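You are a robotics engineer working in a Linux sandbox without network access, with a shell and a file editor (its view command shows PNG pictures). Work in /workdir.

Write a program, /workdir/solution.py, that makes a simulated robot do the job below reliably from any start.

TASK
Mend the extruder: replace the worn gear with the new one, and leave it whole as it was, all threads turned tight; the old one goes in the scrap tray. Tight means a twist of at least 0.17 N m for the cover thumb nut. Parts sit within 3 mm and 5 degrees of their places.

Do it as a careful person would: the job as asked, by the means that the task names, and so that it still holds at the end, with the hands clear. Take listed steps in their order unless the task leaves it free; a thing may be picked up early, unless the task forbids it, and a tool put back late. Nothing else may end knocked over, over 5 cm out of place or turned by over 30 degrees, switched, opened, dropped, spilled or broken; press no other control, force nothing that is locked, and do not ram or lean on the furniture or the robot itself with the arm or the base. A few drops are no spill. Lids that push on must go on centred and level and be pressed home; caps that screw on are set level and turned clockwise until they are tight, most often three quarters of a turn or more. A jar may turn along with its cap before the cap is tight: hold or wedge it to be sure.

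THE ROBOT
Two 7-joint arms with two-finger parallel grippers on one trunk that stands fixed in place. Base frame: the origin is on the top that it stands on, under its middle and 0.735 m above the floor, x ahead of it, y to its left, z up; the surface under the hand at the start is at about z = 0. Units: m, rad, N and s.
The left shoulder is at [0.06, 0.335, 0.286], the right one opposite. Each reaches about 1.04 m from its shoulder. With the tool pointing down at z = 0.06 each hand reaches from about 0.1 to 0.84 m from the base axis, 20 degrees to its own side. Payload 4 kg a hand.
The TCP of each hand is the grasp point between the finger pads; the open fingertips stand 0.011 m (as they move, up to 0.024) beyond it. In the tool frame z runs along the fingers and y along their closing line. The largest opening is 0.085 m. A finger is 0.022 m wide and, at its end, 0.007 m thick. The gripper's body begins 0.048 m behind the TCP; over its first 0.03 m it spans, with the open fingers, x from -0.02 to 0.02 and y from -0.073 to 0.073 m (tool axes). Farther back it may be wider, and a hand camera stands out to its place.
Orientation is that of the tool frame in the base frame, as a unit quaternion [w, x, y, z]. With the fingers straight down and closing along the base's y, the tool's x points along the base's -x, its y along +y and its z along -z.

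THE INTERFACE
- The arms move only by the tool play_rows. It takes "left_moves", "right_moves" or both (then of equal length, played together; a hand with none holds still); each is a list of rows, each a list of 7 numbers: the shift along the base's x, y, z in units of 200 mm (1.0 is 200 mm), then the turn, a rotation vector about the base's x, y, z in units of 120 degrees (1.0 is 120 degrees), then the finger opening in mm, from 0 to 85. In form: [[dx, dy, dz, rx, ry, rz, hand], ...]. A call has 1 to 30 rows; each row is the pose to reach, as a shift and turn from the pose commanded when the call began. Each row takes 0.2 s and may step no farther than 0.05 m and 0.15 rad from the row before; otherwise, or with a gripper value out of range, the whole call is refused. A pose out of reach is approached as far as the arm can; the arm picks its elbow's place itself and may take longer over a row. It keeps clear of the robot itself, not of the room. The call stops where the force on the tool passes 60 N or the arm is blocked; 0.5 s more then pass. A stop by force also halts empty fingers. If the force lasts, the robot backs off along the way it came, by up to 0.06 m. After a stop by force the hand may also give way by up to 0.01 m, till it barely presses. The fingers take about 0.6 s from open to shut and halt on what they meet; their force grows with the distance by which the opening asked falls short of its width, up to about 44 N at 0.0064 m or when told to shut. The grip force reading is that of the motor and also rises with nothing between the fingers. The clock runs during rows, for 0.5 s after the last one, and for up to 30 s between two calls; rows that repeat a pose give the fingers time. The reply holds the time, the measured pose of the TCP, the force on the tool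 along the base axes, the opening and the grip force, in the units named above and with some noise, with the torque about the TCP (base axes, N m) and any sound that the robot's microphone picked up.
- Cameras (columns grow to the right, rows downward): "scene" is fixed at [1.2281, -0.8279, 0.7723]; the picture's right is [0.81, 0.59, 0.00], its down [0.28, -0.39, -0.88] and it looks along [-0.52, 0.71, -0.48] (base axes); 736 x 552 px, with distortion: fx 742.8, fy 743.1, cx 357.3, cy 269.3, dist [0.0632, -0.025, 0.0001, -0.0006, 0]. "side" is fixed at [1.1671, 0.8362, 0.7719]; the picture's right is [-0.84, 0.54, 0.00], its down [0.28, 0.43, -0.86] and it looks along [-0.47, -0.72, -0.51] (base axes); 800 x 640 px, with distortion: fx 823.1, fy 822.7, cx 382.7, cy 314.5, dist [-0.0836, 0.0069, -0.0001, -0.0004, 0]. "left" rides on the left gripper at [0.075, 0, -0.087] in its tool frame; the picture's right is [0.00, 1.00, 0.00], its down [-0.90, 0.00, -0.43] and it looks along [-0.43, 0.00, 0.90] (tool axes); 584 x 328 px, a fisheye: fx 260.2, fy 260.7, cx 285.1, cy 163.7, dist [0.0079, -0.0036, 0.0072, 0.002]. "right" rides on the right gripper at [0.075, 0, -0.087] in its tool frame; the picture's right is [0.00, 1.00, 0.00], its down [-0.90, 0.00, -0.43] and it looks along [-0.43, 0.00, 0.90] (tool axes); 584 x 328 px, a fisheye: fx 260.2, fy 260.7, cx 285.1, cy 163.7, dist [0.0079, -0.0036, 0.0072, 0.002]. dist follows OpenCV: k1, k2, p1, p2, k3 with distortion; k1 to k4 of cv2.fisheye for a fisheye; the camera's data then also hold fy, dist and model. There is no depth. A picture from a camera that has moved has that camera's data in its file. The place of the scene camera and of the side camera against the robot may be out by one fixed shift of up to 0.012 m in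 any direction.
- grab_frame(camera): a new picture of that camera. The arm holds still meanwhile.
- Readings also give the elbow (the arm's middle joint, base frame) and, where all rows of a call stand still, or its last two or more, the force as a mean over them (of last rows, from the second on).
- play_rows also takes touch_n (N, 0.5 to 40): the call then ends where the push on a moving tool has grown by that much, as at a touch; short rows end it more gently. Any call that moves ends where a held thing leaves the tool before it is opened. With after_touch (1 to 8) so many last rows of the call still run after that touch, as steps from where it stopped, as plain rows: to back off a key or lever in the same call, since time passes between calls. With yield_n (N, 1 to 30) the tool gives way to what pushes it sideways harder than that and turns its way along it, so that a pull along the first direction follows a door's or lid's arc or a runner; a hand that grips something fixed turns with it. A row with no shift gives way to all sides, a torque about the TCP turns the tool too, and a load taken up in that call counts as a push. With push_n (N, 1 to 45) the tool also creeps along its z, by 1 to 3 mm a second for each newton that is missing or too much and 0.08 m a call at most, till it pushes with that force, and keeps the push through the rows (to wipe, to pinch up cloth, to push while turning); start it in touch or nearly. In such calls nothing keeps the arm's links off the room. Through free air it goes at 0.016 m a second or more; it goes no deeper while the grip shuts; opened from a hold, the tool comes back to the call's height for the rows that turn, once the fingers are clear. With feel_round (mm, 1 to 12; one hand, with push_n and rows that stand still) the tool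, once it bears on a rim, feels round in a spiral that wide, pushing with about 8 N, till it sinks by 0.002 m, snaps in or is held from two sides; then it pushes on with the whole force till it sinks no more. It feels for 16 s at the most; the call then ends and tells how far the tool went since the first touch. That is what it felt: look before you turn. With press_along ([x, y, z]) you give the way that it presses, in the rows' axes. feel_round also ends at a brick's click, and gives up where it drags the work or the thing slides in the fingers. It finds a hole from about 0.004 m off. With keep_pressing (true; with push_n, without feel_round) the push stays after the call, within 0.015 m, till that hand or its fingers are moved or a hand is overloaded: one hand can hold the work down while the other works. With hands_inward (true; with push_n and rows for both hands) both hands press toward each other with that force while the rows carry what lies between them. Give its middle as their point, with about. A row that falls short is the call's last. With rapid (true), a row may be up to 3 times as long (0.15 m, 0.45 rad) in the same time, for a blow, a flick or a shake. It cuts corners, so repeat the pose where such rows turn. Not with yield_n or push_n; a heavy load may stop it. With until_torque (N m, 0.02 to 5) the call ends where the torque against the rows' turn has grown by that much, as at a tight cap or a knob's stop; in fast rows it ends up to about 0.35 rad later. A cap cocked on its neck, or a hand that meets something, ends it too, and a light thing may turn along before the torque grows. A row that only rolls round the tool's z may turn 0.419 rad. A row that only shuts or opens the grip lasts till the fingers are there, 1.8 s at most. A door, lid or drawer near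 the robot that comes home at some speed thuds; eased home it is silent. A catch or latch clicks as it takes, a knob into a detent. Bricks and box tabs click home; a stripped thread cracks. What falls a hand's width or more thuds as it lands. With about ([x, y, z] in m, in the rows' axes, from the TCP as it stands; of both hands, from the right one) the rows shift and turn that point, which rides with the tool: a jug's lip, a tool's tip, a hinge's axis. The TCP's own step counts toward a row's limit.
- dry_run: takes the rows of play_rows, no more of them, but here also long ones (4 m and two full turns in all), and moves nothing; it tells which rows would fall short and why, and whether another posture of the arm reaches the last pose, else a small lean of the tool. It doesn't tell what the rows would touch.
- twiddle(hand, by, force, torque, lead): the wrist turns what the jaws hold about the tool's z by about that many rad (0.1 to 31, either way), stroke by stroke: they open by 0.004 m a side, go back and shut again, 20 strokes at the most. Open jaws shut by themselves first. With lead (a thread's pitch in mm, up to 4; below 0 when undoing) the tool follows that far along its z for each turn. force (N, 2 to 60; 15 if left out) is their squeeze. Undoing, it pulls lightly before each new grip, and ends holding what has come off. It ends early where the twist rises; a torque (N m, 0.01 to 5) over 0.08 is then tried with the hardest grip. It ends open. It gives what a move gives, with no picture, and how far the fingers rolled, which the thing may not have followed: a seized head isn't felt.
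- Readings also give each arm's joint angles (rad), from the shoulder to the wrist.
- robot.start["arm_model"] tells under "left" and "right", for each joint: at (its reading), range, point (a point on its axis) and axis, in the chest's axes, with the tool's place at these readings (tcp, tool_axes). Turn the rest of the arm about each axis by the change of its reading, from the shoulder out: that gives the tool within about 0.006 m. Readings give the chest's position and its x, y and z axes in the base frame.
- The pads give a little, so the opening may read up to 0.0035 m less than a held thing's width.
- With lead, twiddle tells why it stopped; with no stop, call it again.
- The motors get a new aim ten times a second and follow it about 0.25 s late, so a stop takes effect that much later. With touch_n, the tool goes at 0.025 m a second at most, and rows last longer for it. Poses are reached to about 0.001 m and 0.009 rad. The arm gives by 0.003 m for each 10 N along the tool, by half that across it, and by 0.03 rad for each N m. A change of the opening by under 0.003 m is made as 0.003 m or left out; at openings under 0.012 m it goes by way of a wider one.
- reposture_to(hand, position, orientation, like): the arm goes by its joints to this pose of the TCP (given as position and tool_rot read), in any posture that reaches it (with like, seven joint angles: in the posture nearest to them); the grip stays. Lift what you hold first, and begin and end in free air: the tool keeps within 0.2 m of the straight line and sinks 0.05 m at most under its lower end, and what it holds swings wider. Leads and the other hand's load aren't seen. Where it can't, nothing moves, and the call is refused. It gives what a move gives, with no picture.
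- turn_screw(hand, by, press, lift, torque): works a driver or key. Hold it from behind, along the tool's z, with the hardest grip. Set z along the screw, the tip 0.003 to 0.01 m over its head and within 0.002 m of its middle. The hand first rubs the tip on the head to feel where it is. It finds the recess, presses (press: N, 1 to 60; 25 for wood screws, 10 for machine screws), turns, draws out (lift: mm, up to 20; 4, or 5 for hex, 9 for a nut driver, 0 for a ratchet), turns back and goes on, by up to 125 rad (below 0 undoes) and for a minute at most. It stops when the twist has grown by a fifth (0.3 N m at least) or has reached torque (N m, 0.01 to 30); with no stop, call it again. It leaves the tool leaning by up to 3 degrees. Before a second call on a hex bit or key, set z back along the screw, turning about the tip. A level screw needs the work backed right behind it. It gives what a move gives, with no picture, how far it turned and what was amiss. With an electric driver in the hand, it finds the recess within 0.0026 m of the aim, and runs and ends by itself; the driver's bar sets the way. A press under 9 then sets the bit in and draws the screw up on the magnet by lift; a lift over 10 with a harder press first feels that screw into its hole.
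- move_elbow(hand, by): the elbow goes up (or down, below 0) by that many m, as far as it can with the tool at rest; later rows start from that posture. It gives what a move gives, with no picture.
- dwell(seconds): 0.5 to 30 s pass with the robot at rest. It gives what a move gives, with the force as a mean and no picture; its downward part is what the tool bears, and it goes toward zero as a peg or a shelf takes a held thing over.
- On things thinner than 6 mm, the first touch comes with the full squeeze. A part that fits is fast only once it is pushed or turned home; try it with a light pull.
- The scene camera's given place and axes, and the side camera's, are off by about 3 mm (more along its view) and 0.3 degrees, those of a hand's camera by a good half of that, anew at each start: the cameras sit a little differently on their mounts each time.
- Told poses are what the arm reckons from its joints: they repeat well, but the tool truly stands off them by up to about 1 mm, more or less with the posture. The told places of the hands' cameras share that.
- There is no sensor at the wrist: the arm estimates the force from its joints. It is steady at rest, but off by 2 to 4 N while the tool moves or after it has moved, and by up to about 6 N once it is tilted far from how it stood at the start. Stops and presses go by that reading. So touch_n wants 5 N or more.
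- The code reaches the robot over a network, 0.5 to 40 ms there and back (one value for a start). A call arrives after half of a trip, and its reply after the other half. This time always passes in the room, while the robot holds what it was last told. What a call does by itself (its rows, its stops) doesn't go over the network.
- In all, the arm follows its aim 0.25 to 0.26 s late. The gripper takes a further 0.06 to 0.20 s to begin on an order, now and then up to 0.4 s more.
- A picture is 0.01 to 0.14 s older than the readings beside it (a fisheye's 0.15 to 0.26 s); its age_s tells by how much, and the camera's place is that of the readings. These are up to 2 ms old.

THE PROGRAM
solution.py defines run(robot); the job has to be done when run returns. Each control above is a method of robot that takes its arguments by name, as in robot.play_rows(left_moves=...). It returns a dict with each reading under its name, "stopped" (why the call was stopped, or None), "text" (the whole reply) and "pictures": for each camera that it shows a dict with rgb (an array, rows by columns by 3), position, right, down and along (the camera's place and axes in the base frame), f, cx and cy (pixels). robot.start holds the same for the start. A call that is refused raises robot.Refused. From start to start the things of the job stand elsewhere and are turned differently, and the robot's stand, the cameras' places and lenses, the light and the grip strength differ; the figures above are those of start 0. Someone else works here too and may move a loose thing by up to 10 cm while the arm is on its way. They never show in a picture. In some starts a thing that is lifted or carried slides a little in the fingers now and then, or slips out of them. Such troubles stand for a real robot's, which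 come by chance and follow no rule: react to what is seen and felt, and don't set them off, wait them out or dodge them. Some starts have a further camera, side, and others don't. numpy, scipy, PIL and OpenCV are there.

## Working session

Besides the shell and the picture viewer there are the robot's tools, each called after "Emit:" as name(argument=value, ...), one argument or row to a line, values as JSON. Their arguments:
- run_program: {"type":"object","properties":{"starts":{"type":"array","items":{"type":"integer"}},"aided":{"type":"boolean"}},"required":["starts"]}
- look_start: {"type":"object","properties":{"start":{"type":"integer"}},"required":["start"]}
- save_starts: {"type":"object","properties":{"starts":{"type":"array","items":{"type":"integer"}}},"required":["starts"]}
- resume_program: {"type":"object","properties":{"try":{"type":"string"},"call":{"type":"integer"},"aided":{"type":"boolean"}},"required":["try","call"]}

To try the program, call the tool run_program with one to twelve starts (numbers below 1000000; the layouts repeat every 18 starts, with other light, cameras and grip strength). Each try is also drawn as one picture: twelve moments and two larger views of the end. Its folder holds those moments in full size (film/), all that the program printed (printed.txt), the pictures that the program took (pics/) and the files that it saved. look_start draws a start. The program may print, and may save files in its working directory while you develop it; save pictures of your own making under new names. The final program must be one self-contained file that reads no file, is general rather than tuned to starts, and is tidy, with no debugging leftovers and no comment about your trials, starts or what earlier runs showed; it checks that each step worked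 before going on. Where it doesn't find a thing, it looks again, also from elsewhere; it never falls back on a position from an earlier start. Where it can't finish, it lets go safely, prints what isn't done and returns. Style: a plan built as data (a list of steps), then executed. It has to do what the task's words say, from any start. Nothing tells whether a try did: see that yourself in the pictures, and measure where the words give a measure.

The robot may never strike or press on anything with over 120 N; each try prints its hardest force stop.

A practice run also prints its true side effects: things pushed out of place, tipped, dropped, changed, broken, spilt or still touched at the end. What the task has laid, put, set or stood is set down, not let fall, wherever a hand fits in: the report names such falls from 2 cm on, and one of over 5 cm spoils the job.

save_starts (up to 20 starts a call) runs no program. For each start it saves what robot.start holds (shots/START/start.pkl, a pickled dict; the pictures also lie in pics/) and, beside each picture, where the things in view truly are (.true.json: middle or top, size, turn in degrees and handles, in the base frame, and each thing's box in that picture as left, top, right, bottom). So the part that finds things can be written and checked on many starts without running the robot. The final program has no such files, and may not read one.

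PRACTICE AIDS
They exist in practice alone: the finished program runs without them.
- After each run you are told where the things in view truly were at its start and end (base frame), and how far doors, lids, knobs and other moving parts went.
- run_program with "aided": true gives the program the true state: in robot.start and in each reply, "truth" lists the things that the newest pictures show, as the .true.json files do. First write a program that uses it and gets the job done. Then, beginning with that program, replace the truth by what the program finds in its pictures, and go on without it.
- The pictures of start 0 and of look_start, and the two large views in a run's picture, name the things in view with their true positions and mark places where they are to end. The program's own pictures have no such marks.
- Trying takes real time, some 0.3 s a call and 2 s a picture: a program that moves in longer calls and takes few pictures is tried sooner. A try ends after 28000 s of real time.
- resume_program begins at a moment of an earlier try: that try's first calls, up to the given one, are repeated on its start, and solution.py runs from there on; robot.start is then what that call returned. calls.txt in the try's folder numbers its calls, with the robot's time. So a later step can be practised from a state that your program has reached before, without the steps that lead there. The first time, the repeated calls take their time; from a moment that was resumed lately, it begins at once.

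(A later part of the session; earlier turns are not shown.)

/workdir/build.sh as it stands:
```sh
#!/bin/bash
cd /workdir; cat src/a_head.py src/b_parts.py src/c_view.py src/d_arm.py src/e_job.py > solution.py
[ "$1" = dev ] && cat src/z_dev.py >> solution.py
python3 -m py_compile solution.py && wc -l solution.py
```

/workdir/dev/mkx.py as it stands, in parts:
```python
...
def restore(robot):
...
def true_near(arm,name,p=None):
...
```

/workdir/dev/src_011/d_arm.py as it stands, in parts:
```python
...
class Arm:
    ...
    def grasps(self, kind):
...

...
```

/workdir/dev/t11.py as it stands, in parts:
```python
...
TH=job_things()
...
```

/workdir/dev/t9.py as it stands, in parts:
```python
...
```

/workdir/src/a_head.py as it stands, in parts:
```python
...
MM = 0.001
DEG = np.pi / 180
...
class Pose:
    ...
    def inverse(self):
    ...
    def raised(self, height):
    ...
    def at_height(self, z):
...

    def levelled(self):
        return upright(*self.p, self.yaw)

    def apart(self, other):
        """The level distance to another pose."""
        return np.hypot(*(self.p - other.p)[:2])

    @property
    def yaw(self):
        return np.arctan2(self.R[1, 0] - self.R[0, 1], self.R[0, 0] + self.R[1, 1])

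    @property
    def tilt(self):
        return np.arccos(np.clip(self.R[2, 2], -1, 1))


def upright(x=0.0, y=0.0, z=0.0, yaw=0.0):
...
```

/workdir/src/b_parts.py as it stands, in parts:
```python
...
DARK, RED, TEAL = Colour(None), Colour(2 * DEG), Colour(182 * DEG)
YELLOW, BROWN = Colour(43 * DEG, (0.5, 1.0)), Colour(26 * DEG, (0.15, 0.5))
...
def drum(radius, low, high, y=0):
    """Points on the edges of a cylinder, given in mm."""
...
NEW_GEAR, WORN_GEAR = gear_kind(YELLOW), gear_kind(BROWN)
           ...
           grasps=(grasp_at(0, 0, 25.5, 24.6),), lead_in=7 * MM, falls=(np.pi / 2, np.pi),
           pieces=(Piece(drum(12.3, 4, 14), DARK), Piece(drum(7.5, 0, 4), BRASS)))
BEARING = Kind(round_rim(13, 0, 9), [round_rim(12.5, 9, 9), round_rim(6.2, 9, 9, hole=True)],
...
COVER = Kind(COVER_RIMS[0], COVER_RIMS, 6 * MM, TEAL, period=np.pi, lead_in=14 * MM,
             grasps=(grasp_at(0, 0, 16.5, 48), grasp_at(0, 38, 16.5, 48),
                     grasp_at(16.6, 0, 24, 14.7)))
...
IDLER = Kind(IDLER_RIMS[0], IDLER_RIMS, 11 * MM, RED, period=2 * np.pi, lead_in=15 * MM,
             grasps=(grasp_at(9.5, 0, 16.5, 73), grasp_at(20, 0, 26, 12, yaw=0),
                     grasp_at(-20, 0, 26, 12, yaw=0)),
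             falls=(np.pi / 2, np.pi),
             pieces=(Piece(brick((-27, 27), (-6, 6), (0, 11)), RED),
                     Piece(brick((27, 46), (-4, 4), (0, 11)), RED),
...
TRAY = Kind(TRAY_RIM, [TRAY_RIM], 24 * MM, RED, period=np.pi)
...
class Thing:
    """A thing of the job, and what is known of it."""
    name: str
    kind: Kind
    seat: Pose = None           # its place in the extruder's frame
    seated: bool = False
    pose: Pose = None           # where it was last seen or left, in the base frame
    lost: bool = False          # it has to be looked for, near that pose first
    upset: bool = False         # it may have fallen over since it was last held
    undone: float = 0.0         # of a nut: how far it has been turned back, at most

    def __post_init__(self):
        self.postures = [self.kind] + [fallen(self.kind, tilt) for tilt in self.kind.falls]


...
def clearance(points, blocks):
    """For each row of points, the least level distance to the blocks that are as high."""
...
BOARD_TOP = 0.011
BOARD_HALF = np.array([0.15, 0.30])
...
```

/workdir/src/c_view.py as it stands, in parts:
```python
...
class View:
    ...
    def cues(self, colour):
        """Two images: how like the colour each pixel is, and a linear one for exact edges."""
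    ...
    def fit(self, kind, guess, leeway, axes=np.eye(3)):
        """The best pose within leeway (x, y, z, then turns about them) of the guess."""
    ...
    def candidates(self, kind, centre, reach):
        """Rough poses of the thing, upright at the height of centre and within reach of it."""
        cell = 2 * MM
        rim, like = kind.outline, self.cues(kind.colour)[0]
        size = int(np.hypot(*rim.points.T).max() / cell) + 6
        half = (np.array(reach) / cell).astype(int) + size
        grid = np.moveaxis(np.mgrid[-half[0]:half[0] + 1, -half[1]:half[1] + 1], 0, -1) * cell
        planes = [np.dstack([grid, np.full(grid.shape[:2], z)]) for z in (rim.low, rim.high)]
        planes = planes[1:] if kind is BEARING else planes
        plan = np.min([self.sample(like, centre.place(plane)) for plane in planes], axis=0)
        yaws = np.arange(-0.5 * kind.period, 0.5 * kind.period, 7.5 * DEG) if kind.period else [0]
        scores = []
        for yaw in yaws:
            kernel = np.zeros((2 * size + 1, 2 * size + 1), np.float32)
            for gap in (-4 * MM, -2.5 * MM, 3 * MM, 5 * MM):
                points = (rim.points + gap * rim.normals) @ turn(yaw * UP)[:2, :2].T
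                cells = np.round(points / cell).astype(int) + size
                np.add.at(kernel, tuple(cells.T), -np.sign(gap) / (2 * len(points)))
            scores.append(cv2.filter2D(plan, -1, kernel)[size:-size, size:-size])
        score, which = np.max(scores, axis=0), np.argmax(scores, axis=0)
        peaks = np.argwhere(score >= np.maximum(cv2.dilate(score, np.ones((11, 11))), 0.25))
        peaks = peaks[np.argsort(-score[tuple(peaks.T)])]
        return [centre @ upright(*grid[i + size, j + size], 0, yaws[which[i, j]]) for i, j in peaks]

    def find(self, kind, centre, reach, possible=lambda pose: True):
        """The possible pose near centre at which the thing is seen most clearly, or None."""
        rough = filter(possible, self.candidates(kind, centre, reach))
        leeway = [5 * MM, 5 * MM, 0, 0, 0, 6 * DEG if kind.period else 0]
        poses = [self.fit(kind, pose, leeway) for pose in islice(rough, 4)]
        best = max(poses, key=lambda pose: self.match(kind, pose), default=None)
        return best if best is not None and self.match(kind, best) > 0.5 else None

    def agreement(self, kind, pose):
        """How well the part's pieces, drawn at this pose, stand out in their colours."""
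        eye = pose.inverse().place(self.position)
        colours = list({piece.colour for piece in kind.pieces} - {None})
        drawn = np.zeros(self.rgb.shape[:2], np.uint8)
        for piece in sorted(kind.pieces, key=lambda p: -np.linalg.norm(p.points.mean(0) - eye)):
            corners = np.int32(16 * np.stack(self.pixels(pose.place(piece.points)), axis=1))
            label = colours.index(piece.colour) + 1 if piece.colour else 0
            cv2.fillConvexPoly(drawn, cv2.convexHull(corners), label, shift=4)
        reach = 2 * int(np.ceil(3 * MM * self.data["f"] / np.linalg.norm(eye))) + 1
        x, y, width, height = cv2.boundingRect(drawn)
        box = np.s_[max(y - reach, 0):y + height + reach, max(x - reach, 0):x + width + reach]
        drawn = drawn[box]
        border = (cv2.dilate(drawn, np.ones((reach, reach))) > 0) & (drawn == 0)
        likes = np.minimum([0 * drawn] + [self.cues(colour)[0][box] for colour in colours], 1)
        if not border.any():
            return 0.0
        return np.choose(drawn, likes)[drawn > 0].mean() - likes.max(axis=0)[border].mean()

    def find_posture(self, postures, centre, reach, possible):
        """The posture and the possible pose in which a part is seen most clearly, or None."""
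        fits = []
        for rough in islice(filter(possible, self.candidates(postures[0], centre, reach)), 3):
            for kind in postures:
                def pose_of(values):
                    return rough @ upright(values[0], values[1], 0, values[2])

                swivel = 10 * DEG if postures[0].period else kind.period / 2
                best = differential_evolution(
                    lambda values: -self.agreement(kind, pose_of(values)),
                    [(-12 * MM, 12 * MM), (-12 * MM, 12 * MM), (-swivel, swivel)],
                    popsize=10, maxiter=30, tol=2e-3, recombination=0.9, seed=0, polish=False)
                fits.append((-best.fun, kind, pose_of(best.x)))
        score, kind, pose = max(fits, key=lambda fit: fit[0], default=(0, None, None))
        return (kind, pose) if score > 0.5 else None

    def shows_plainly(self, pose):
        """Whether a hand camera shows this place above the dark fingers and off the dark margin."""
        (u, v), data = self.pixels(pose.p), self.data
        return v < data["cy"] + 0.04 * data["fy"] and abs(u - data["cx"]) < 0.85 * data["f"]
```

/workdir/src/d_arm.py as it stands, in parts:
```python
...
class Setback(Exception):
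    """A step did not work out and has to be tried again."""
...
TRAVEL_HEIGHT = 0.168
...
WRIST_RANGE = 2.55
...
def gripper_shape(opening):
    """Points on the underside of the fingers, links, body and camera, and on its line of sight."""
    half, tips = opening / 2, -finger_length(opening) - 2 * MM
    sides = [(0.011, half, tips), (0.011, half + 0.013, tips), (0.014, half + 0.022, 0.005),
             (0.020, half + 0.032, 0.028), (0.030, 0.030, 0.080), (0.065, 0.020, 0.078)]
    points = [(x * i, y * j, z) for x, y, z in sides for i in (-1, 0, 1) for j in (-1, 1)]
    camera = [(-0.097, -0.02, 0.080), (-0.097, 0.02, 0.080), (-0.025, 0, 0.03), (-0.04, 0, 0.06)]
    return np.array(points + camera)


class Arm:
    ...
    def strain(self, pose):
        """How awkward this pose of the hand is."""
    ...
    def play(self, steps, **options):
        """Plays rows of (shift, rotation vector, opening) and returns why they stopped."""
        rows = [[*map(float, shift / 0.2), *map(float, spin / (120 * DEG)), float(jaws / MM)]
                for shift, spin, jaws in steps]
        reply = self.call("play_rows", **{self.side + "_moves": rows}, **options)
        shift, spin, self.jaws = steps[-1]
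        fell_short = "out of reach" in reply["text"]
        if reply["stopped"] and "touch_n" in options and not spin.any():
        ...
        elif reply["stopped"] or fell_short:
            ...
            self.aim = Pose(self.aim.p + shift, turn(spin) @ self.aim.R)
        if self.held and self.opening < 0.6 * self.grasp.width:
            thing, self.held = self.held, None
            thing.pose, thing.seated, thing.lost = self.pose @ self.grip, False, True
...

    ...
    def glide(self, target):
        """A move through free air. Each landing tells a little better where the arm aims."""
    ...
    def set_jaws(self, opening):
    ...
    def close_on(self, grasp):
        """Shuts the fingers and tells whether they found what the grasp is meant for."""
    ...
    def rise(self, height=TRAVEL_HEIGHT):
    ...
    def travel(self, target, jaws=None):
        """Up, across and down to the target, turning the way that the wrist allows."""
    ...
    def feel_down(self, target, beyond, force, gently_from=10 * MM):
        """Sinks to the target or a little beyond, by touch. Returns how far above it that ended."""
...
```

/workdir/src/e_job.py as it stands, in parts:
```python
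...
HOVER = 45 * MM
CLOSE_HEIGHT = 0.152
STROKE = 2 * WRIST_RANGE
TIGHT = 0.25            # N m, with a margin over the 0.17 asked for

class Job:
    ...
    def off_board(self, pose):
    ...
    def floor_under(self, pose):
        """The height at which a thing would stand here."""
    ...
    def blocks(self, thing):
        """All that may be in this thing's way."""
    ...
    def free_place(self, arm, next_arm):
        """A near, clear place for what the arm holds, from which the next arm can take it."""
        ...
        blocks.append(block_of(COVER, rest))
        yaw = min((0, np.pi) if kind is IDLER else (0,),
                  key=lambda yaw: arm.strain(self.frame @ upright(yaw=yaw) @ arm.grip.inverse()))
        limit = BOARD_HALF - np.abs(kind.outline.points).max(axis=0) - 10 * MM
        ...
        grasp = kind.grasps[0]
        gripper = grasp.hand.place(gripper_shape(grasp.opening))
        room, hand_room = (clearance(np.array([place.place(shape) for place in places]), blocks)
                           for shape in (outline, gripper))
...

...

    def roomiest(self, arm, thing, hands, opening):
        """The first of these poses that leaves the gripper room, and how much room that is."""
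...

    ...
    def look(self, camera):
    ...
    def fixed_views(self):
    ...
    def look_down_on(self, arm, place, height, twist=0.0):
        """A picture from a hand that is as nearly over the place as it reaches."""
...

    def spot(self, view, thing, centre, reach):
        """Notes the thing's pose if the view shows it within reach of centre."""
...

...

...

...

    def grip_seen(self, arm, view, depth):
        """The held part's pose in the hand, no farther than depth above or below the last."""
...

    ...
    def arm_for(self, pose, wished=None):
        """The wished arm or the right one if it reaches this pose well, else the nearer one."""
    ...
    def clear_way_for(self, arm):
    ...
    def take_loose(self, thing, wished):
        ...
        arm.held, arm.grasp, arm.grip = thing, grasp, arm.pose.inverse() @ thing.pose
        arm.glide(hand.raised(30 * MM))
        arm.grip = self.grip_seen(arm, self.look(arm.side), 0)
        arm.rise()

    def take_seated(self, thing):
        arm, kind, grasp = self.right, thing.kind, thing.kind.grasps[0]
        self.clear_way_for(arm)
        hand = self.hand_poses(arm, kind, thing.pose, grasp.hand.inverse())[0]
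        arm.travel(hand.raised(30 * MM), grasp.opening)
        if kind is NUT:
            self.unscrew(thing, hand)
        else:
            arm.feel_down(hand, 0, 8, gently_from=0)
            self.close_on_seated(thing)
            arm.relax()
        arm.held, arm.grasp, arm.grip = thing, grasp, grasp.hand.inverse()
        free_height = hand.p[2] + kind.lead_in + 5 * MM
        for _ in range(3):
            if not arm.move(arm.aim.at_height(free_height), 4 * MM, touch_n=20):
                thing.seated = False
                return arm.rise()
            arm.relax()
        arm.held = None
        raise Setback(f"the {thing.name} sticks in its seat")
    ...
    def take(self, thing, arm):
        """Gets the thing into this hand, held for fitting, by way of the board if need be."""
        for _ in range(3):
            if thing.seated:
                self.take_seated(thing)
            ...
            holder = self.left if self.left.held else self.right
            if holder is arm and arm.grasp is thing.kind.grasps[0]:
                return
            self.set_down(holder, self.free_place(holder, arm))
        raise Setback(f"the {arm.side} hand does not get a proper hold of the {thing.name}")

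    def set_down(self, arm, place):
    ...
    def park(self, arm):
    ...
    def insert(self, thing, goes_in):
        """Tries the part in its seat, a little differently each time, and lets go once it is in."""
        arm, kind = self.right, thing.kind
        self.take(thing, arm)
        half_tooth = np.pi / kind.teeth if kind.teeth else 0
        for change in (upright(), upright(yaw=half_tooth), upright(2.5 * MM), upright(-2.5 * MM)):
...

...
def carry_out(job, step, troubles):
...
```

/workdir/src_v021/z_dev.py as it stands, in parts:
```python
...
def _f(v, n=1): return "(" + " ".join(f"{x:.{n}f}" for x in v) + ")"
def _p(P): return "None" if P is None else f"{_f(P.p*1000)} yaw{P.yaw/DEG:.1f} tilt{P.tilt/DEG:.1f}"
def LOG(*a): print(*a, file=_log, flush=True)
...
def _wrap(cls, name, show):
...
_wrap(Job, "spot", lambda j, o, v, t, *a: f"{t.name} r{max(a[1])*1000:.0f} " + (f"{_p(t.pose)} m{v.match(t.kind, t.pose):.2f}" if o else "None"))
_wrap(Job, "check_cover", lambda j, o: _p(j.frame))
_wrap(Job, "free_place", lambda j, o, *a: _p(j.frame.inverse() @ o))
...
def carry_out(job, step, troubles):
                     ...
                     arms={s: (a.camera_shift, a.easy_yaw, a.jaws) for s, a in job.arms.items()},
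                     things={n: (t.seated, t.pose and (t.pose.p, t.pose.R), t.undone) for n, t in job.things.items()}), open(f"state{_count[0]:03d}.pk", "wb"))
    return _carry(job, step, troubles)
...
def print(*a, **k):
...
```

View /workdir/v/a.png

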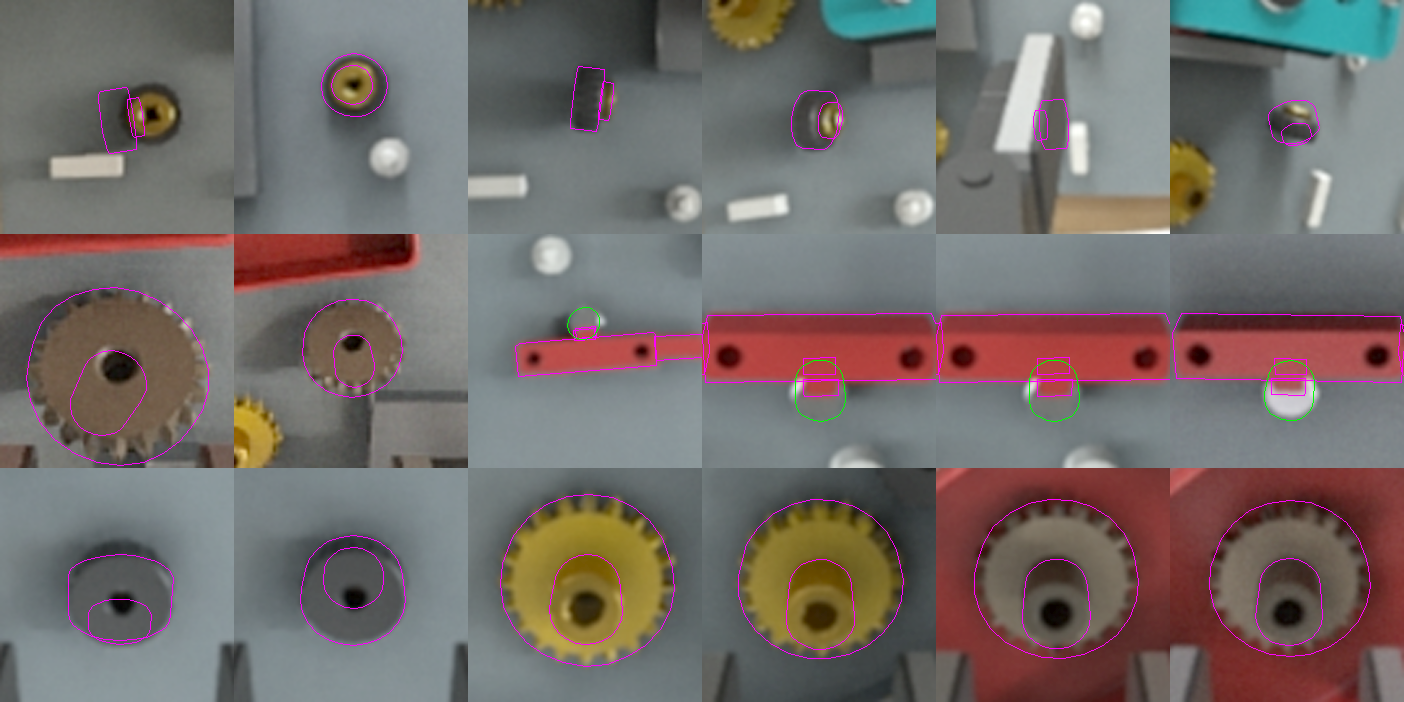

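```bash
cd /workdir; python3 - <<'E'
def sub(f,a,b,n=1):
    s=open(f).read(); assert s.count(a)==n,(f,a,s.count(a)); open(f,'w').write(s.replace(a,b))
A,B,C,D,E='src/a_head.py','src/b_parts.py','src/c_view.py','src/d_arm.py','src/e_job.py'
sub(B,'drum(7.5, 0, 4)','drum(8.5, 0, 4)')
sub(B,'''    upset: bool = False         # it may have fallen over since it was last held
''','')
sub(B,'''    @property
    def turns(self):''','''    @property
    def colours(self):
        return list({piece.colour for piece in self.pieces if piece.colour} | {self.colour})

    @property
    def turns(self):''')
s=open(C).read()
i=s.index('    def find_posture'); j=s.index('    def shows_plainly')
s=s[:i]+s[j:]+'''

def fit_posture(views, kind, rough, swivel):
    """How well the part agrees with all views in this posture near a rough pose, and where."""
    def pose_of(values):
        return rough @ upright(values[0], values[1], 0, values[2])

    best = differential_evolution(
        lambda values: -np.mean([view.agreement(kind, pose_of(values)) for view in views]),
        [(-15 * MM, 15 * MM), (-15 * MM, 15 * MM), (-swivel, swivel)],
        popsize=15, maxiter=40, tol=2e-3, recombination=0.9, seed=0, polish=False)
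    return -best.fun, kind, pose_of(best.x)
'''
open(C,'w').write(s)
sub(C,'''        colours = list({piece.colour for piece in kind.pieces} - {None})
        drawn = np.zeros(self.rgb.shape[:2], np.uint8)
''','''        colours, drawn = kind.colours, np.zeros(self.rgb.shape[:2], np.uint8)
''')
sub(C,'''        rim, like = kind.outline, self.cues(kind.colour)[0]
''','''        rim, like = kind.outline, np.max([self.cues(colour)[0] for colour in kind.colours], axis=0)
''')
sub(D,'''    return np.array(points + camera)
''','''    wrist = [(0.045 * i, 0.045 * j, z) for i in (-1, 1) for j in (-1, 0, 1) for z in (0.13, 0.17)]
    return np.array(points + camera + wrist)
''')
sub(D,'''"""Points on the underside of the fingers, links, body and camera, and on its line of sight."""''','''"""Points on the fingers, links, body, wrist and camera, and on the camera's line of sight."""''')
sub(D,'''        if self.held and self.opening < 0.6 * self.grasp.width:
''','''        if self.held and (self.opening < 0.6 * self.grasp.width or "left the tool" in reply["text"]):
''')
# ---- job
s=open(E).read()
i=s.index('    def spot('); j=s.index('    def grip_seen')
s=s[:i]+'''    def may_lie(self, thing, pose, view, far):
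        """Whether a likeness that the view shows here, far from where expected or not, counts."""
        colour, points = thing.kind.colour, pose.p[None]
        if self.off_board(pose) > (0 if colour is BROWN else 0.04):     # the table is brown too
            return False
        if colour is DARK and not view.shows_plainly(pose):
            return False
        if colour is DARK and far:      # nothing dark may stand in the line of sight either
            points = np.r_[points, np.linspace(pose.raised(thing.kind.height).p, view.position, 60)]
        return thing.kind is TRAY or clearance(points, self.blocks(thing)) > 4 * MM

    def likely_places(self, view, thing, centre, reach):
        rough = view.candidates(thing.postures[0], centre, reach)
        return list(islice((pose for pose in rough
                            if self.may_lie(thing, pose, view, max(reach) > 0.03)), 4))

    def spot(self, view, thing, centre, reach):
        """Notes the pose of an upright thing if the view shows it within reach of centre."""
        kind = thing.kind
        seen = view.clearest(kind, self.likely_places(view, thing, centre, reach))
        if seen is None:
            return False
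        if kind is COVER:
            seen = view.fit(COVER, seen, [6 * MM, 6 * MM, 11 * MM, 7 * DEG, 0, 2 * DEG], seen.R)
        elif kind is not TRAY:
            seen = seen.at_height(self.floor_under(seen))
        thing.pose, thing.lost = seen, False
        return True

    def examine(self, thing, rough):
        """Notes how a part that may have fallen over lies, if views from three sides show it."""
        arm, rough = self.arm_for(rough), rough.at_height(self.floor_under(rough))
        views = [self.look_down_on(arm, rough, TRAVEL_HEIGHT, twist) for twist in TWISTS]
        if thing.postures[0] is IDLER:      # either end may be the handle
            starts, swivel = [rough, rough @ upright(19 * MM, yaw=np.pi)], 20 * DEG
        else:
            starts, swivel = [rough], np.pi
        score, kind, pose = max((fit_posture(views, kind, start, swivel * (kind.period > 0))
                                 for kind in thing.postures for start in starts),
                                key=lambda fit: fit[0])
        if score < 0.4 or not self.may_lie(thing, pose, views[0], far=False):
            return False
        thing.kind, thing.pose, thing.lost = kind, pose, False
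        return True

    def search(self, thing):
        """Looks for a loose thing from one viewpoint after another."""
        def views():
            if thing.kind in (NEW_GEAR, TRAY):
                yield from self.fixed_views()
            near = [thing.pose] if thing.pose else []
            corners = [self.frame @ upright(x, y) for y in (-0.15, 0.15) for x in (-0.07, 0.07)]
            for places in (near, corners):
                for twist in TWISTS:
                    for place in places:
                        yield self.look_down_on(self.arm_for(place), place, 0.2, twist)

        thing.lost, examined = True, []
        board = self.frame.raised(BOARD_TOP), BOARD_HALF + 0.03
        for view in views():
            if thing.pose is None or not thing.postures[0].falls:
                if self.spot(view, thing, *board):
                    return
                continue
            for place in self.likely_places(view, thing, *board)[:2]:
                if all(place.apart(other) > 10 * MM for other in examined):
                    examined.append(place)
                    if self.examine(thing, place):
                        return
        raise Setback(f"the {thing.name} is nowhere to be seen")

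    def follow(self, thing, view=None):
        """Finds a loose thing again, in this view if it can. Tells if it was as expected."""
        kind, before = thing.kind, thing.pose.levelled()
        if kind.swings:
            found = self.examine(thing, before)
        else:
            found = any(self.spot(view, thing, before, (reach, reach)) for reach in (0.02, 0.11))
        if not found:
            self.search(thing)
        return thing.kind is kind and thing.pose.apart(before) < 3 * MM

'''+s[j:]
open(E,'w').write(s)
sub(C,'''    def find(self, kind, centre, reach, possible=lambda pose: True):
        """The possible pose near centre at which the thing is seen most clearly, or None."""
        rough = filter(possible, self.candidates(kind, centre, reach))
        leeway = [5 * MM, 5 * MM, 0, 0, 0, 6 * DEG if kind.period else 0]
        poses = [self.fit(kind, pose, leeway) for pose in islice(rough, 4)]
''','''    def find(self, kind, centre, reach):
        return self.clearest(kind, self.candidates(kind, centre, reach)[:4])

    def clearest(self, kind, rough_poses):
        """The exact pose, near one of these, at which the thing is seen most clearly, or None."""
        leeway = [5 * MM, 5 * MM, 0, 0, 0, 6 * DEG if kind.period else 0]
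        poses = [self.fit(kind, pose, leeway) for pose in rough_poses]
''')
sub(E,'''STROKE = 2 * WRIST_RANGE
''','''TWISTS = (0, -90 * DEG, 180 * DEG)      # turns of the hand that put its camera on different sides
STROKE = 2 * WRIST_RANGE
''')
sub(E,'''        yaw = min((0, np.pi) if kind is IDLER else (0,),
''','''        yaw = min((0, np.pi) if kind.period > np.pi else (0,),
''')
sub(E,'''        gripper = grasp.hand.place(gripper_shape(grasp.opening))
''','''        hands = [grasp.hand]
        if kind.swings:
            hands += self.easiest_swing(next_arm, kind, places[0])
        gripper = np.concatenate([hand.place(gripper_shape(grasp.opening)) for hand in hands])
''')
sub(E,'''    def roomiest(''','''    def easiest_swing(self, arm, kind, pose):
        """The hand's two poses, in the frame of a fallen part, that turn it best at this pose."""
        swings = [[turned @ hand for hand in swing] for swing in kind.swings for turned in kind.turns]
        return min(swings, key=lambda swing: arm.strain(pose @ swing[0]))

    def roomiest(''')
sub(E,'''        arm.glide(hand.raised(30 * MM))
        arm.grip = self.grip_seen(arm, self.look(arm.side), 0)
        arm.rise()
''','''        arm.glide(hand.raised(30 * MM))
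        if thing.kind.details:
            arm.grip = self.grip_seen(arm, self.look(arm.side), 0)
        arm.rise()

    def turn_over(self, arm, thing):
        """Gives a fallen part a quarter turn toward upright, between two leans of the hand."""
        grasp, floor = thing.kind.grasps[0], self.floor_under(thing.pose)
        swing = [thing.pose @ hand for hand in self.easiest_swing(arm, thing.kind, thing.pose)]
        shape = np.concatenate([hand.place(gripper_shape(grasp.opening)) for hand in swing])
        if clearance(shape, self.blocks(thing)) < 0:
            raise Setback(f"there is no room to turn the {thing.name} over")
        self.clear_way_for(arm)
        arm.travel(swing[0].raised(HOVER), grasp.opening)
        if arm.feel_down(swing[0], 0, 7) > 4 * MM or not arm.close_on(grasp):
            raise Setback(f"the fingers did not get hold of the fallen {thing.name}")
        for hand in swing:
            arm.glide(hand.raised(30 * MM))
        arm.feel_down(swing[1], 3 * MM, 7)
        arm.set_jaws(grasp.opening)
        arm.glide(swing[1].raised(HOVER))
        self.follow(thing)
''')
sub(E,'''        """Gets the thing into this hand, held for fitting, by way of the board if need be."""
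        for _ in range(3):
''','''        """Gets the thing into this hand, upright and held for fitting, by way of the board."""
        for _ in range(6):
''')
sub(E,'''            if holder is arm and arm.grasp is thing.kind.grasps[0]:
                return
            self.set_down(holder, self.free_place(holder, arm))
''','''            if holder is arm and arm.grasp is thing.postures[0].grasps[0] and not thing.kind.swings:
                return
            self.set_down(holder, self.free_place(holder, arm))
            if thing.kind.swings:
                self.turn_over(arm, thing)
''')
sub(E,'''        arm, kind = self.right, thing.kind
        self.take(thing, arm)
''','''        arm, kind = self.right, thing.postures[0]
        self.take(thing, arm)
''')
sub(E,'''        arm, kind = self.right, thing.kind
        self.insert(''','''        arm, kind = self.right, thing.postures[0]
        self.insert(''')
sub(E,'''        grasp, floor = thing.kind.grasps[0], self.floor_under(thing.pose)
''','''        grasp = thing.kind.grasps[0]
''')
Z='src/z_dev.py'
sub(Z,'''_wrap(Job, "check_cover"''','''_wrap(Job, "examine", lambda j, o, t, r: f"{t.name} {o} posture {t.postures.index(t.kind)} {_p(t.pose)} rough {_p(r)}" + "".join(f" TRUE {x['name']} {_f(np.array(x['centre'])*1000)} tilt {x['tilt']}" for x in j.right.readings.get("truth", []) if "tilt" in x and np.hypot(*(np.array(x["centre"]) - r.p)[:2]) < .03))
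_fp = fit_posture
def fit_posture(*a):
    o = _fp(*a); LOG(f"      fit {o[0]:.2f} {_p(o[2])}"); return o
_wrap(Job, "check_cover"''')
sub(Z,'''things={n: (t.seated, t.pose and (t.pose.p, t.pose.R), t.undone) for n, t in job.things.items()}''','''postures={n: t.postures.index(t.kind) for n, t in job.things.items()},
                     things={n: (t.seated, t.pose and (t.pose.p, t.pose.R), t.undone) for n, t in job.things.items()}''')
E
./build.sh dev; cat dev/mkx.py; cat > dev/t12.py <<'E'
exec(open('/workdir/dev/t11.py').read().split("if __name__")[0])
ims=[]
for d,ps,n in (('019_start0',(8,9,10),'first nut'),('019_start0',(11,12,13),'first nut'),('019_start14',(12,13,14),'first nut'),('019_start14',(15,16,17),'first nut'),('019_start13',(8,9,10),'first nut'),('019_start13',(11,12,13),'first nut')):
    cv=[L(f'runs/{d}/p{p:03d}.pkl') for p in ps]; t=[t for c,v in cv for t in c['state']['truth'] if n.split()[-1] in t['name'] and t['tilt']>20]
    if not t: print(d,ps,'no'); continue
    P=upright(*t[0]['centre'][:2],.011); V=[v for c,v in cv]; po=TH[n].postures; t0=time.time()
    F=[fit_posture(V,k,P@upright(.005,-.004),np.pi*(k.period>0)) for k in po]; b=max(F,key=lambda f:f[0])
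    print(d,ps,t[0]['tilt'],[len(v.candidates(po[0],P,(.012,.012))) for v in V],np.array([f[0] for f in F]),fp(P.inverse()@b[2]),'%.1fs'%(time.time()-t0),[round(np.degrees(np.arctan2(np.hypot(*(v.position-P.p)[:2]),v.position[2]))) for v in V])
E
python3 dev/t12.py; grep -n 'PIC\|!!' runs/019_start0/log.txt | sed -n 6,14p | cut -c1-100
```

```text
1477 solution.py
# mkx.py RUN CALL START experiment.py : dev build + restored state + experiment
import sys,pickle,subprocess,base64
run,call,start,exp=sys.argv[1],int(sys.argv[2]),int(sys.argv[3]),sys.argv[4]
subprocess.run(['/workdir/build.sh','dev'])
st=pickle.load(open(f'/workdir/runs/{run}/state{call:03d}.pk','rb'))
s0=pickle.load(open(f'/workdir/shots/{start%18}/start.pkl','rb'))
keep={k:s0[k] for k in ('arm_model','chest position')}; keep['cams']=list(s0['pictures'])
blob=base64.b64encode(pickle.dumps((st,keep))).decode()
open('/workdir/solution.py','a').write(f'''
import base64
_st,_keep=pickle.loads(base64.b64decode("{blob}"))
class _Proxy:
    def __init__(s,r): s.r=r; s.start={{**_keep,**r.start,"pictures":dict.fromkeys(_keep["cams"])}}
    def __getattr__(s,k): return getattr(s.r,k)
def restore(robot):
    job=Job(_Proxy(robot)); job.frame=Pose(*_st["frame"]); job.white=_st["white"]
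    for s,(sh,ey,jw) in _st["arms"].items(): job.arms[s].camera_shift=sh; job.arms[s].jaws=jw
    for n,(se,po,un) in _st["things"].items():
        t=job.things[n]; t.seated=se; t.pose=po and Pose(*po); t.undone=un
    return job
def true_near(arm,name,p=None):
    r=arm.call("grab_frame",camera=arm.side); p=arm.pose.p if p is None else p
    return min([t for t in r["truth"] if name in t["name"]],key=lambda t:np.hypot(*(np.array(t["centre"][:2])-p[:2])))
'''+open(exp).read())
24:  #20 t=27.5 PIC p006 scene
27:  #21 t=27.5 PIC p007 scene
100:!! INJECT drop first nut (597.9 -164.2 11.0) yaw2.7 tilt0.0 room 11
103:!! remove first nut: the first nut slipped out of the fingers
106:  #86 t=165.3 PIC p008 right
110:  #89 t=168.1 PIC p009 right
114:  #92 t=171.5 PIC p010 right
118:  #95 t=176.3 PIC p011 right
121:  #97 t=177.9 PIC p012 rightTraceback (most recent call last):
  File "/workdir/dev/t12.py", line 1, in <module>
    exec(open('/workdir/dev/t11.py').read().split("if __name__")[0])
    ~~~~^^^^^^^^^^^^^^^^^^^^^^^^^^^^^^^^^^^^^^^^^^^^^^^^^^^^^^^^^^^^
  File "<string>", line 1
    exec(open('/workdir/dev/t9.py').read().split("
                                                 ^
SyntaxError: unterminated string literal (detected at line 1)
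```

```bash
cd /workdir; python3 - <<'E'
a=open('dev/t9.py').read().split("if __name__")[0]
b=open('dev/t11.py').read().split('\n',1)[1].split("if __name__")[0]
open('dev/vp.py','w').write(a+b)
s=open('dev/t12.py').read().split('\n',1)[1]
open('dev/t12.py','w').write("exec(open('/workdir/dev/vp.py').read())\n"+s)
E
python3 dev/t12.py
```

```text
019_start0 (8, 9, 10) 180 [1, 1, 1] [0.12 0.29 0.52] (-0.08 0.45 0.00 | tx0.0 ty0.0 yaw0.0) 2.6s [24, 32, 27]
019_start0 (11, 12, 13) 180 [1, 1, 1] [-0.03  0.18  0.44] (0.68 0.86 0.00 | tx0.0 ty0.0 yaw0.0) 2.6s [3, 28, 47]
019_start14 (12, 13, 14) 180 [1, 1, 0] [0.1  0.13 0.18] (0.27 -1.75 0.00 | tx0.0 ty0.0 yaw0.0) 2.1s [14, 48, 37]
019_start14 (15, 16, 17) 180 [1, 1, 0] [0.15 0.13 0.44] (0.99 -0.15 0.00 | tx0.0 ty0.0 yaw0.0) 2.6s [8, 25, 42]
019_start13 (8, 9, 10) 90 [1, 1, 1] [0.45 0.56 0.3 ] (-1.66 0.63 0.00 | tx0.0 ty0.0 yaw83.6) 1.8s [21, 30, 26]
019_start13 (11, 12, 13) 90 [1, 1, 1] [0.56 0.61 0.27] (-2.81 1.07 0.00 | tx0.0 ty0.0 yaw77.9) 1.9s [2, 25, 45]
```

```bash
cd /workdir; cat > dev/x.py <<'E'
def run(robot):
    job = restore(robot); idler = job.things["idler"]; idler.lost = True
    troubles = (Setback, robot.Refused)
    def get(job, thing): job.take(thing, job.right); job.park(job.right)
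    print(carry_out(job, (get, "idler"), troubles))
    print(true_near(job.right, "idler"))
E
python3 dev/mkx.py 021_start1001 204 1001 dev/x.py
```

```text
1477 solution.py
```

Emit:
resume_program(
  try="021_start1001",
  call=204,
  aided=true,
)

```text
start 1001: the program ran to its end; ended at 645 s after 171 calls; force stops 0; side effects: none; picture: runs/022_start1001/film.png
truly, at the start (base frame, m): new gear middle [0.47, -0.12, 0.024], turned 94.0 degrees; idler arm middle [0.579, -0.049, 0.086], turned 90.0 degrees; shaft bearing middle [0.57, -0.07, 0.099], turned 90.0 degrees; gear cover middle [0.57, -0.07, 0.098], turned 90.0 degrees; cover thumb nut middle [0.57, -0.122, 0.108], turned 90.0 degrees; cover thumb nut middle [0.57, -0.018, 0.108], turned 90.0 degrees; worn gear middle [0.57, -0.07, 0.082], turned 90.0 degrees; extruder scrap top [0.542, 0.114, 0.015], turned -118.0 degrees; leaflet middle [0.266, -0.084, 0.133], turned 90.0 degrees; extruder body middle [0.57, -0.07, 0.059], turned 90.0 degrees; scrap tray middle [0.542, 0.114, 0.023], turned -118.0 degrees; extruder service board middle [0.57, -0.07, 0.011], turned 90.0 degrees
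truly, at the end (base frame, m): new gear middle [0.47, -0.12, 0.024], turned 94.0 degrees; idler arm middle [0.656, -0.281, 0.017], turned 90.0 degrees; shaft bearing middle [0.673, -0.088, 0.016], turned 90.0 degrees; gear cover middle [0.462, -0.228, 0.023], turned 89.0 degrees; cover thumb nut middle [0.613, -0.189, 0.018], turned 150.0 degrees; cover thumb nut middle [0.472, -0.021, 0.018], turned -175.0 degrees; worn gear middle [0.57, -0.071, 0.082], turned 90.0 degrees; extruder scrap top [0.542, 0.114, 0.015], turned -118.0 degrees; extruder body middle [0.57, -0.071, 0.059], turned 90.0 degrees; extruder service board middle [0.57, -0.07, 0.011], turned 90.0 degrees; scrap tray middle [0.542, 0.114, 0.023], turned -118.0 degrees; leaflet middle [0.266, -0.084, 0.133], turned 90.0 degrees
True
{'name': 'idler arm', 'centre': [0.656, -0.281, 0.017], 'size': [0.024, 0.073, 0.011], 'yaw': 90.0, 'tilt': 0, 'foot_top_z': [0.011, 0.022]}
```

```bash
cd /workdir; dev/lg 022_start1001 0 171 190 | grep -v 'PIC\|  fit\|roll<\|best_grasp' | awk '/glide/{g++; if(g>2 && $0!~/tilt[1-9][0-9]/) next} !/glide/{g=0} {print}' | grep -v 'glide.*o=85' | head -90; grep '  fit' runs/022_start1001/log.txt | awk '{printf "%s ", $2; if(NR%6==0) print ""}'
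```

```text
STEP get idler call 0
  #1 r glide  (553.0 -255.0 199.9) yaw-89.8 F(2 1 -1) Tz-0.09 o=30.0/0 w=1.38 ez=0.65 
  #3 r glide  (555.1 -255.8 167.4) yaw-89.9 F(1 0 0) Tz0.08 o=30.0/0 w=1.37 ez=0.64 
    = examine idler True posture 2 (554.2 -234.9 11.0) yaw3.9 rough (554.4 -235.7 11.0) yaw7.4 TRUE idler arm (563.0 -228.0 17.0) tilt 180
    = examine idler False posture 2 (554.2 -234.9 11.0) yaw3.9 rough (554.2 -234.9 11.0) yaw3.9
    = examine idler True posture 2 (611.1 -261.8 11.0) yaw7.4 rough (612.4 -263.8 11.0) yaw7.4 TRUE idler arm (620.0 -254.0 17.0) tilt 180
    = examine idler True posture 2 (611.4 -262.0 11.0) yaw7.1 rough (611.1 -261.8 11.0) yaw7.4 TRUE idler arm (620.0 -254.0 17.0) tilt 180
  #51 r feel_down {7} (620.3 -260.7 27.3) yaw-82.9 F(1 1 2) Tz-0.02 o=85.2/0 w=0.90 ez=0.46 
    = feel_down short 0.1
  #52 r set_jaws<close_on  (620.3 -260.8 27.5) yaw-82.9 F(1 2 2) Tz-0.02 o=73.2/36 w=0.90 ez=0.46 
  #53 r glide  (620.7 -260.4 57.3) yaw-82.9 F(2 1 -2) Tz0.02 o=73.2/36 w=0.92 ez=0.47 
  #54 r glide  (620.0 -260.8 167.9) yaw-82.9 F(3 2 -2) Tz-0.08 o=73.2/36 w=1.00 ez=0.52 
    = free_place (56.0 -202.0 11.0) yaw0.0
  #55 r glide  (635.8 -273.7 167.7) yaw-89.9 F(2 2 -1) Tz0.01 o=73.2/35 w=0.94 ez=0.51 
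  #56 r glide  (635.6 -273.5 67.8) yaw-89.9 F(2 2 -2) Tz-0.02 o=73.2/36 w=0.86 ez=0.47 
      truth in hand idler arm (-6.4 -0.6 -16.8) tilt 180
  #58 r feel_down {6} (635.5 -273.9 37.2) yaw-89.9 F(2 1 -0) Tz-0.05 o=73.2/36 w=0.85 ez=0.46 
  #59 r feel_down {6} (635.6 -273.8 27.7) yaw-90.0 F(0 0 1) Tz-0.18 o=73.2/36 w=0.84 ez=0.45 ['row 8: TOUCH']
    = feel_down short 0.2
  #60 r set_jaws<let_go  (635.6 -273.8 27.7) yaw-90.0 F(1 1 1) Tz-0.17 o=84.8/0 w=0.84 ez=0.45 
  #61 r glide  (635.2 -273.6 72.2) yaw-90.0 F(3 2 -2) Tz-0.06 o=84.8/0 w=0.87 ez=0.48 
    = examine idler True posture 2 (625.7 -274.4 11.0) yaw-0.1 rough (626.6 -273.8 11.0) yaw-0.0 TRUE idler arm (636.0 -267.0 17.0) tilt 180
  #73 r glide  (636.0 -265.0 168.3) yaw-90.2 tilt34.8 F(3 1 0) Tz-0.26 o=84.8/0 w=0.79 ez=0.51 
  #74 r glide  (635.9 -265.3 75.1) yaw-90.3 tilt35.0 F(4 2 -1) Tz-0.35 o=84.8/0 w=0.67 ez=0.46 
  #75 r feel_down {7} (635.1 -265.2 40.2) yaw-90.3 tilt35.1 F(5 2 0) Tz-0.48 o=84.8/0 w=0.64 ez=0.44 
  #76 r feel_down {7} (635.5 -265.1 30.4) yaw-90.3 tilt35.1 F(5 1 2) Tz-0.50 o=84.8/0 w=0.63 ez=0.43 
    = feel_down short 0.0
  #77 r set_jaws<close_on  (635.6 -265.0 30.7) yaw-90.3 tilt35.0 F(4 2 2) Tz-0.45 o=72.8/36 w=0.63 ez=0.43 
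  #78 r glide  (635.1 -264.9 61.2) yaw-90.3 tilt35.0 F(3 1 -1) Tz-0.17 o=72.8/35 w=0.65 ez=0.45 
  #79 r glide  (635.7 -288.7 56.0) yaw-89.9 tilt54.9 F(1 1 -2) Tz0.01 o=72.8/36 w=1.50 ez=0.27 
  #80 r feel_down {7} (634.6 -288.2 36.6) yaw-89.9 tilt54.8 F(-0 -1 -1) Tz0.03 o=72.8/36 w=1.52 ez=0.26 
  #81 r feel_down {7} (634.9 -288.4 29.3) yaw-90.0 tilt54.8 F(2 1 1) Tz0.22 o=72.8/36 w=1.53 ez=0.26 ['row 8: TOUCH']
  #82 r feel_down {7} (634.9 -288.4 29.3) yaw-90.0 tilt54.8 F(2 1 1) Tz0.26 o=72.8/36 w=1.54 ez=0.26 ['row 4: TOUCH']
    = feel_down short 2.8
  #83 r set_jaws<turn_over  (634.9 -288.4 29.3) yaw-90.0 tilt54.8 F(2 1 0) Tz0.25 o=84.8/0 w=1.54 ez=0.26 
  #84 r glide  (635.1 -288.6 71.6) yaw-89.9 tilt54.8 F(1 -0 -2) Tz-0.20 o=84.8/0 w=1.49 ez=0.29 
  #85 r glide  (635.4 -288.3 168.3) yaw-90.0 F(2 2 -1) Tz-0.18 o=84.8/0 w=0.96 ez=0.52 
    = examine idler True posture 1 (625.4 -276.1 11.0) yaw0.2 rough (625.7 -274.4 11.0) yaw-0.1 TRUE idler arm (635.0 -275.0 23.0) tilt 90
  #95 r glide  (635.5 -275.6 168.0) yaw-89.4 F(2 0 -1) Tz-0.14 o=84.8/0 w=0.98 ez=0.53 
  #96 r glide  (635.0 -276.2 73.1) yaw-90.0 F(2 3 -1) Tz-0.01 o=84.8/0 w=0.90 ez=0.49 
    = examine idler True posture 1 (625.1 -276.0 11.0) yaw0.1 rough (625.4 -276.1 11.0) yaw0.2 TRUE idler arm (635.0 -275.0 23.0) tilt 90
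  #108 r glide  (634.3 -275.9 167.7) yaw-89.8 F(2 2 -0) Tz0.07 o=84.8/0 w=0.99 ez=0.53 
  #109 r glide  (634.7 -275.7 72.4) yaw-89.8 F(2 0 -0) Tz0.05 o=84.8/0 w=0.92 ez=0.49 
  #110 r feel_down {7} (634.7 -276.2 27.5) yaw-89.8 F(1 0 1) Tz-0.09 o=84.8/0 w=0.90 ez=0.47 
    = feel_down short -0.2
  #111 r set_jaws<close_on  (634.6 -276.3 27.6) yaw-89.8 F(2 0 2) Tz-0.09 o=73.2/36 w=0.90 ez=0.47 
  #112 r glide  (634.8 -275.9 58.0) yaw-89.8 F(3 2 -3) Tz0.07 o=73.2/36 w=0.92 ez=0.49 
  #113 r glide  (634.8 -276.9 167.7) yaw-89.8 F(1 2 -1) Tz-0.03 o=73.2/36 w=0.99 ez=0.53 
    = free_place (66.0 -204.5 11.0) yaw0.0
  #114 r glide  (646.0 -277.0 167.2) yaw-89.8 F(1 2 -2) Tz-0.17 o=73.2/36 w=1.01 ez=0.53 
  #115 r glide  (645.5 -276.6 67.3) yaw-89.8 F(3 2 0) Tz-0.03 o=73.2/36 w=0.94 ez=0.48 
      truth in hand idler arm (-0.6 -0.5 -16.3) tilt 90
  #117 r feel_down {6} (645.9 -277.0 37.4) yaw-89.8 F(2 3 1) Tz0.10 o=73.2/36 w=0.92 ez=0.47 
  #118 r feel_down {6} (645.9 -276.9 27.6) yaw-89.8 F(2 1 2) Tz-0.01 o=73.2/36 w=0.92 ez=0.46 ['row 8: TOUCH']
    = feel_down short 0.0
  #119 r set_jaws<let_go  (645.9 -276.9 27.5) yaw-89.8 F(3 1 1) Tz0.00 o=84.8/0 w=0.92 ez=0.46 
  #120 r glide  (646.1 -277.2 73.0) yaw-89.8 F(3 3 -0) Tz0.05 o=84.8/0 w=0.95 ez=0.49 
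  #122 r glide  (646.2 -276.4 168.2) yaw-90.3 F(2 1 -2) Tz-0.06 o=84.8/0 w=1.01 ez=0.53 
    = examine idler True posture 1 (636.6 -276.6 11.0) yaw0.2 rough (636.4 -276.6 11.0) yaw0.1 TRUE idler arm (646.0 -276.0 23.0) tilt 90
  #132 r glide  (646.4 -265.9 167.8) yaw-89.9 tilt35.1 F(3 2 0) Tz-0.40 o=84.8/0 w=0.85 ez=0.51 
  #133 r glide  (646.0 -265.7 75.5) yaw-89.9 tilt35.1 F(3 3 1) Tz-0.22 o=84.8/0 w=0.74 ez=0.46 
  #134 r feel_down {7} (646.1 -266.0 40.1) yaw-89.9 tilt35.1 F(3 1 1) Tz-0.09 o=84.8/0 w=0.70 ez=0.44 
  #135 r feel_down {7} (646.2 -266.1 30.2) yaw-89.9 tilt35.1 F(3 1 1) Tz-0.13 o=84.8/0 w=0.70 ez=0.44 
    = feel_down short -0.2
  #136 r set_jaws<close_on  (646.1 -266.0 30.5) yaw-89.9 tilt35.1 F(3 2 1) Tz-0.14 o=72.8/36 w=0.70 ez=0.44 
  #137 r glide  (646.3 -265.8 60.2) yaw-89.9 tilt35.1 F(3 2 1) Tz-0.19 o=72.8/36 w=0.72 ez=0.46 
  #138 r glide  (646.2 -289.4 56.7) yaw-89.9 tilt54.9 F(-1 0 -3) Tz0.06 o=72.8/36 w=1.57 ez=0.29 
  #139 r feel_down {7} (646.1 -289.6 36.1) yaw-89.8 tilt54.8 F(1 2 -1) Tz0.11 o=72.8/35 w=1.60 ez=0.28 
  #140 r feel_down {7} (646.6 -289.9 29.3) yaw-89.8 tilt54.8 F(0 0 -1) Tz0.04 o=72.8/36 w=1.61 ez=0.28 ['row 8: TOUCH']
  #141 r feel_down {7} (646.6 -290.0 29.3) yaw-89.8 tilt54.8 F(0 1 -1) Tz0.06 o=72.8/36 w=1.61 ez=0.28 ['row 4: TOUCH']
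    = feel_down short 2.8
  #142 r set_jaws<turn_over  (646.6 -290.0 29.2) yaw-89.8 tilt54.8 F(0 1 -2) Tz0.07 o=84.8/0 w=1.61 ez=0.28 
  #143 r glide  (646.2 -290.1 71.5) yaw-89.8 tilt54.8 F(1 0 -4) Tz-0.03 o=84.8/0 w=1.57 ez=0.30 
  #144 r glide  (646.5 -289.9 168.2) yaw-89.8 F(2 2 -1) Tz-0.08 o=84.8/0 w=1.04 ez=0.53 
    = examine idler True posture 0 (636.9 -278.5 11.0) yaw-0.1 rough (636.6 -276.6 11.0) yaw0.2 TRUE idler arm (646.0 -283.0 17.0) tilt 0
  #154 r glide  (646.3 -278.2 168.3) yaw-90.2 F(2 1 -0) Tz-0.13 o=84.8/0 w=1.04 ez=0.53 
  #155 r glide  (647.1 -279.2 72.5) yaw-90.0 F(2 2 -0) Tz0.02 o=84.8/0 w=0.98 ez=0.49 
    = spot idler r20 (636.7 -278.5 11.0) yaw-0.8 m1.00
  #157 r glide  (647.1 -279.1 72.3) yaw-90.6 F(3 3 -0) Tz0.02 o=84.8/0 w=0.97 ez=0.49 
  #158 r feel_down {7} (646.2 -279.1 27.3) yaw-90.6 F(2 2 -0) Tz0.14 o=84.8/0 w=0.94 ez=0.47 
    = feel_down short -0.2
  #159 r set_jaws<close_on  (646.4 -279.2 27.5) yaw-90.5 F(2 2 -0) Tz0.12 o=72.8/35 w=0.94 ez=0.47 
  #160 r glide  (646.5 -279.2 58.3) yaw-90.6 F(1 2 -1) Tz-0.07 o=72.8/36 w=0.96 ez=0.49 
      truth in hand idler arm (4.8 0.6 -16.3) tilt 0
    = grip_seen idler depth0 (-0.4 -9.4 -16.5) yaw90.1 tilt2.6
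  #162 r glide  (646.1 -278.8 168.5) yaw-90.6 F(2 1 -2) Tz-0.07 o=72.8/36 w=1.03 ez=0.54 
    = free_place (76.0 -204.0 11.0) yaw0.0
  #163 r glide  (655.4 -277.2 167.6) yaw-90.5 F(1 1 -2) Tz0.04 o=72.8/35 w=1.05 ez=0.53 
  #164 r glide  (655.9 -276.6 67.8) yaw-90.1 F(1 1 -0) Tz-0.05 o=72.8/36 w=0.99 ez=0.49 
      truth in hand idler arm (4.4 0.1 -16.8) tilt 1
0.82 0.71 0.68 0.65 0.87 0.71 
0.00 0.00 0.09 0.00 0.00 0.00 
0.80 0.71 0.67 0.65 0.84 0.71 
0.81 0.71 0.68 0.65 0.86 0.72 
0.79 0.70 0.66 0.64 0.83 0.71 
0.72 0.73 0.79 0.63 0.72 0.72 
0.74 0.75 0.83 0.67 0.74 0.75 
0.74 0.75 0.84 0.67 0.74 0.75 
0.86 0.72 0.68 0.65 0.82 0.72 
```

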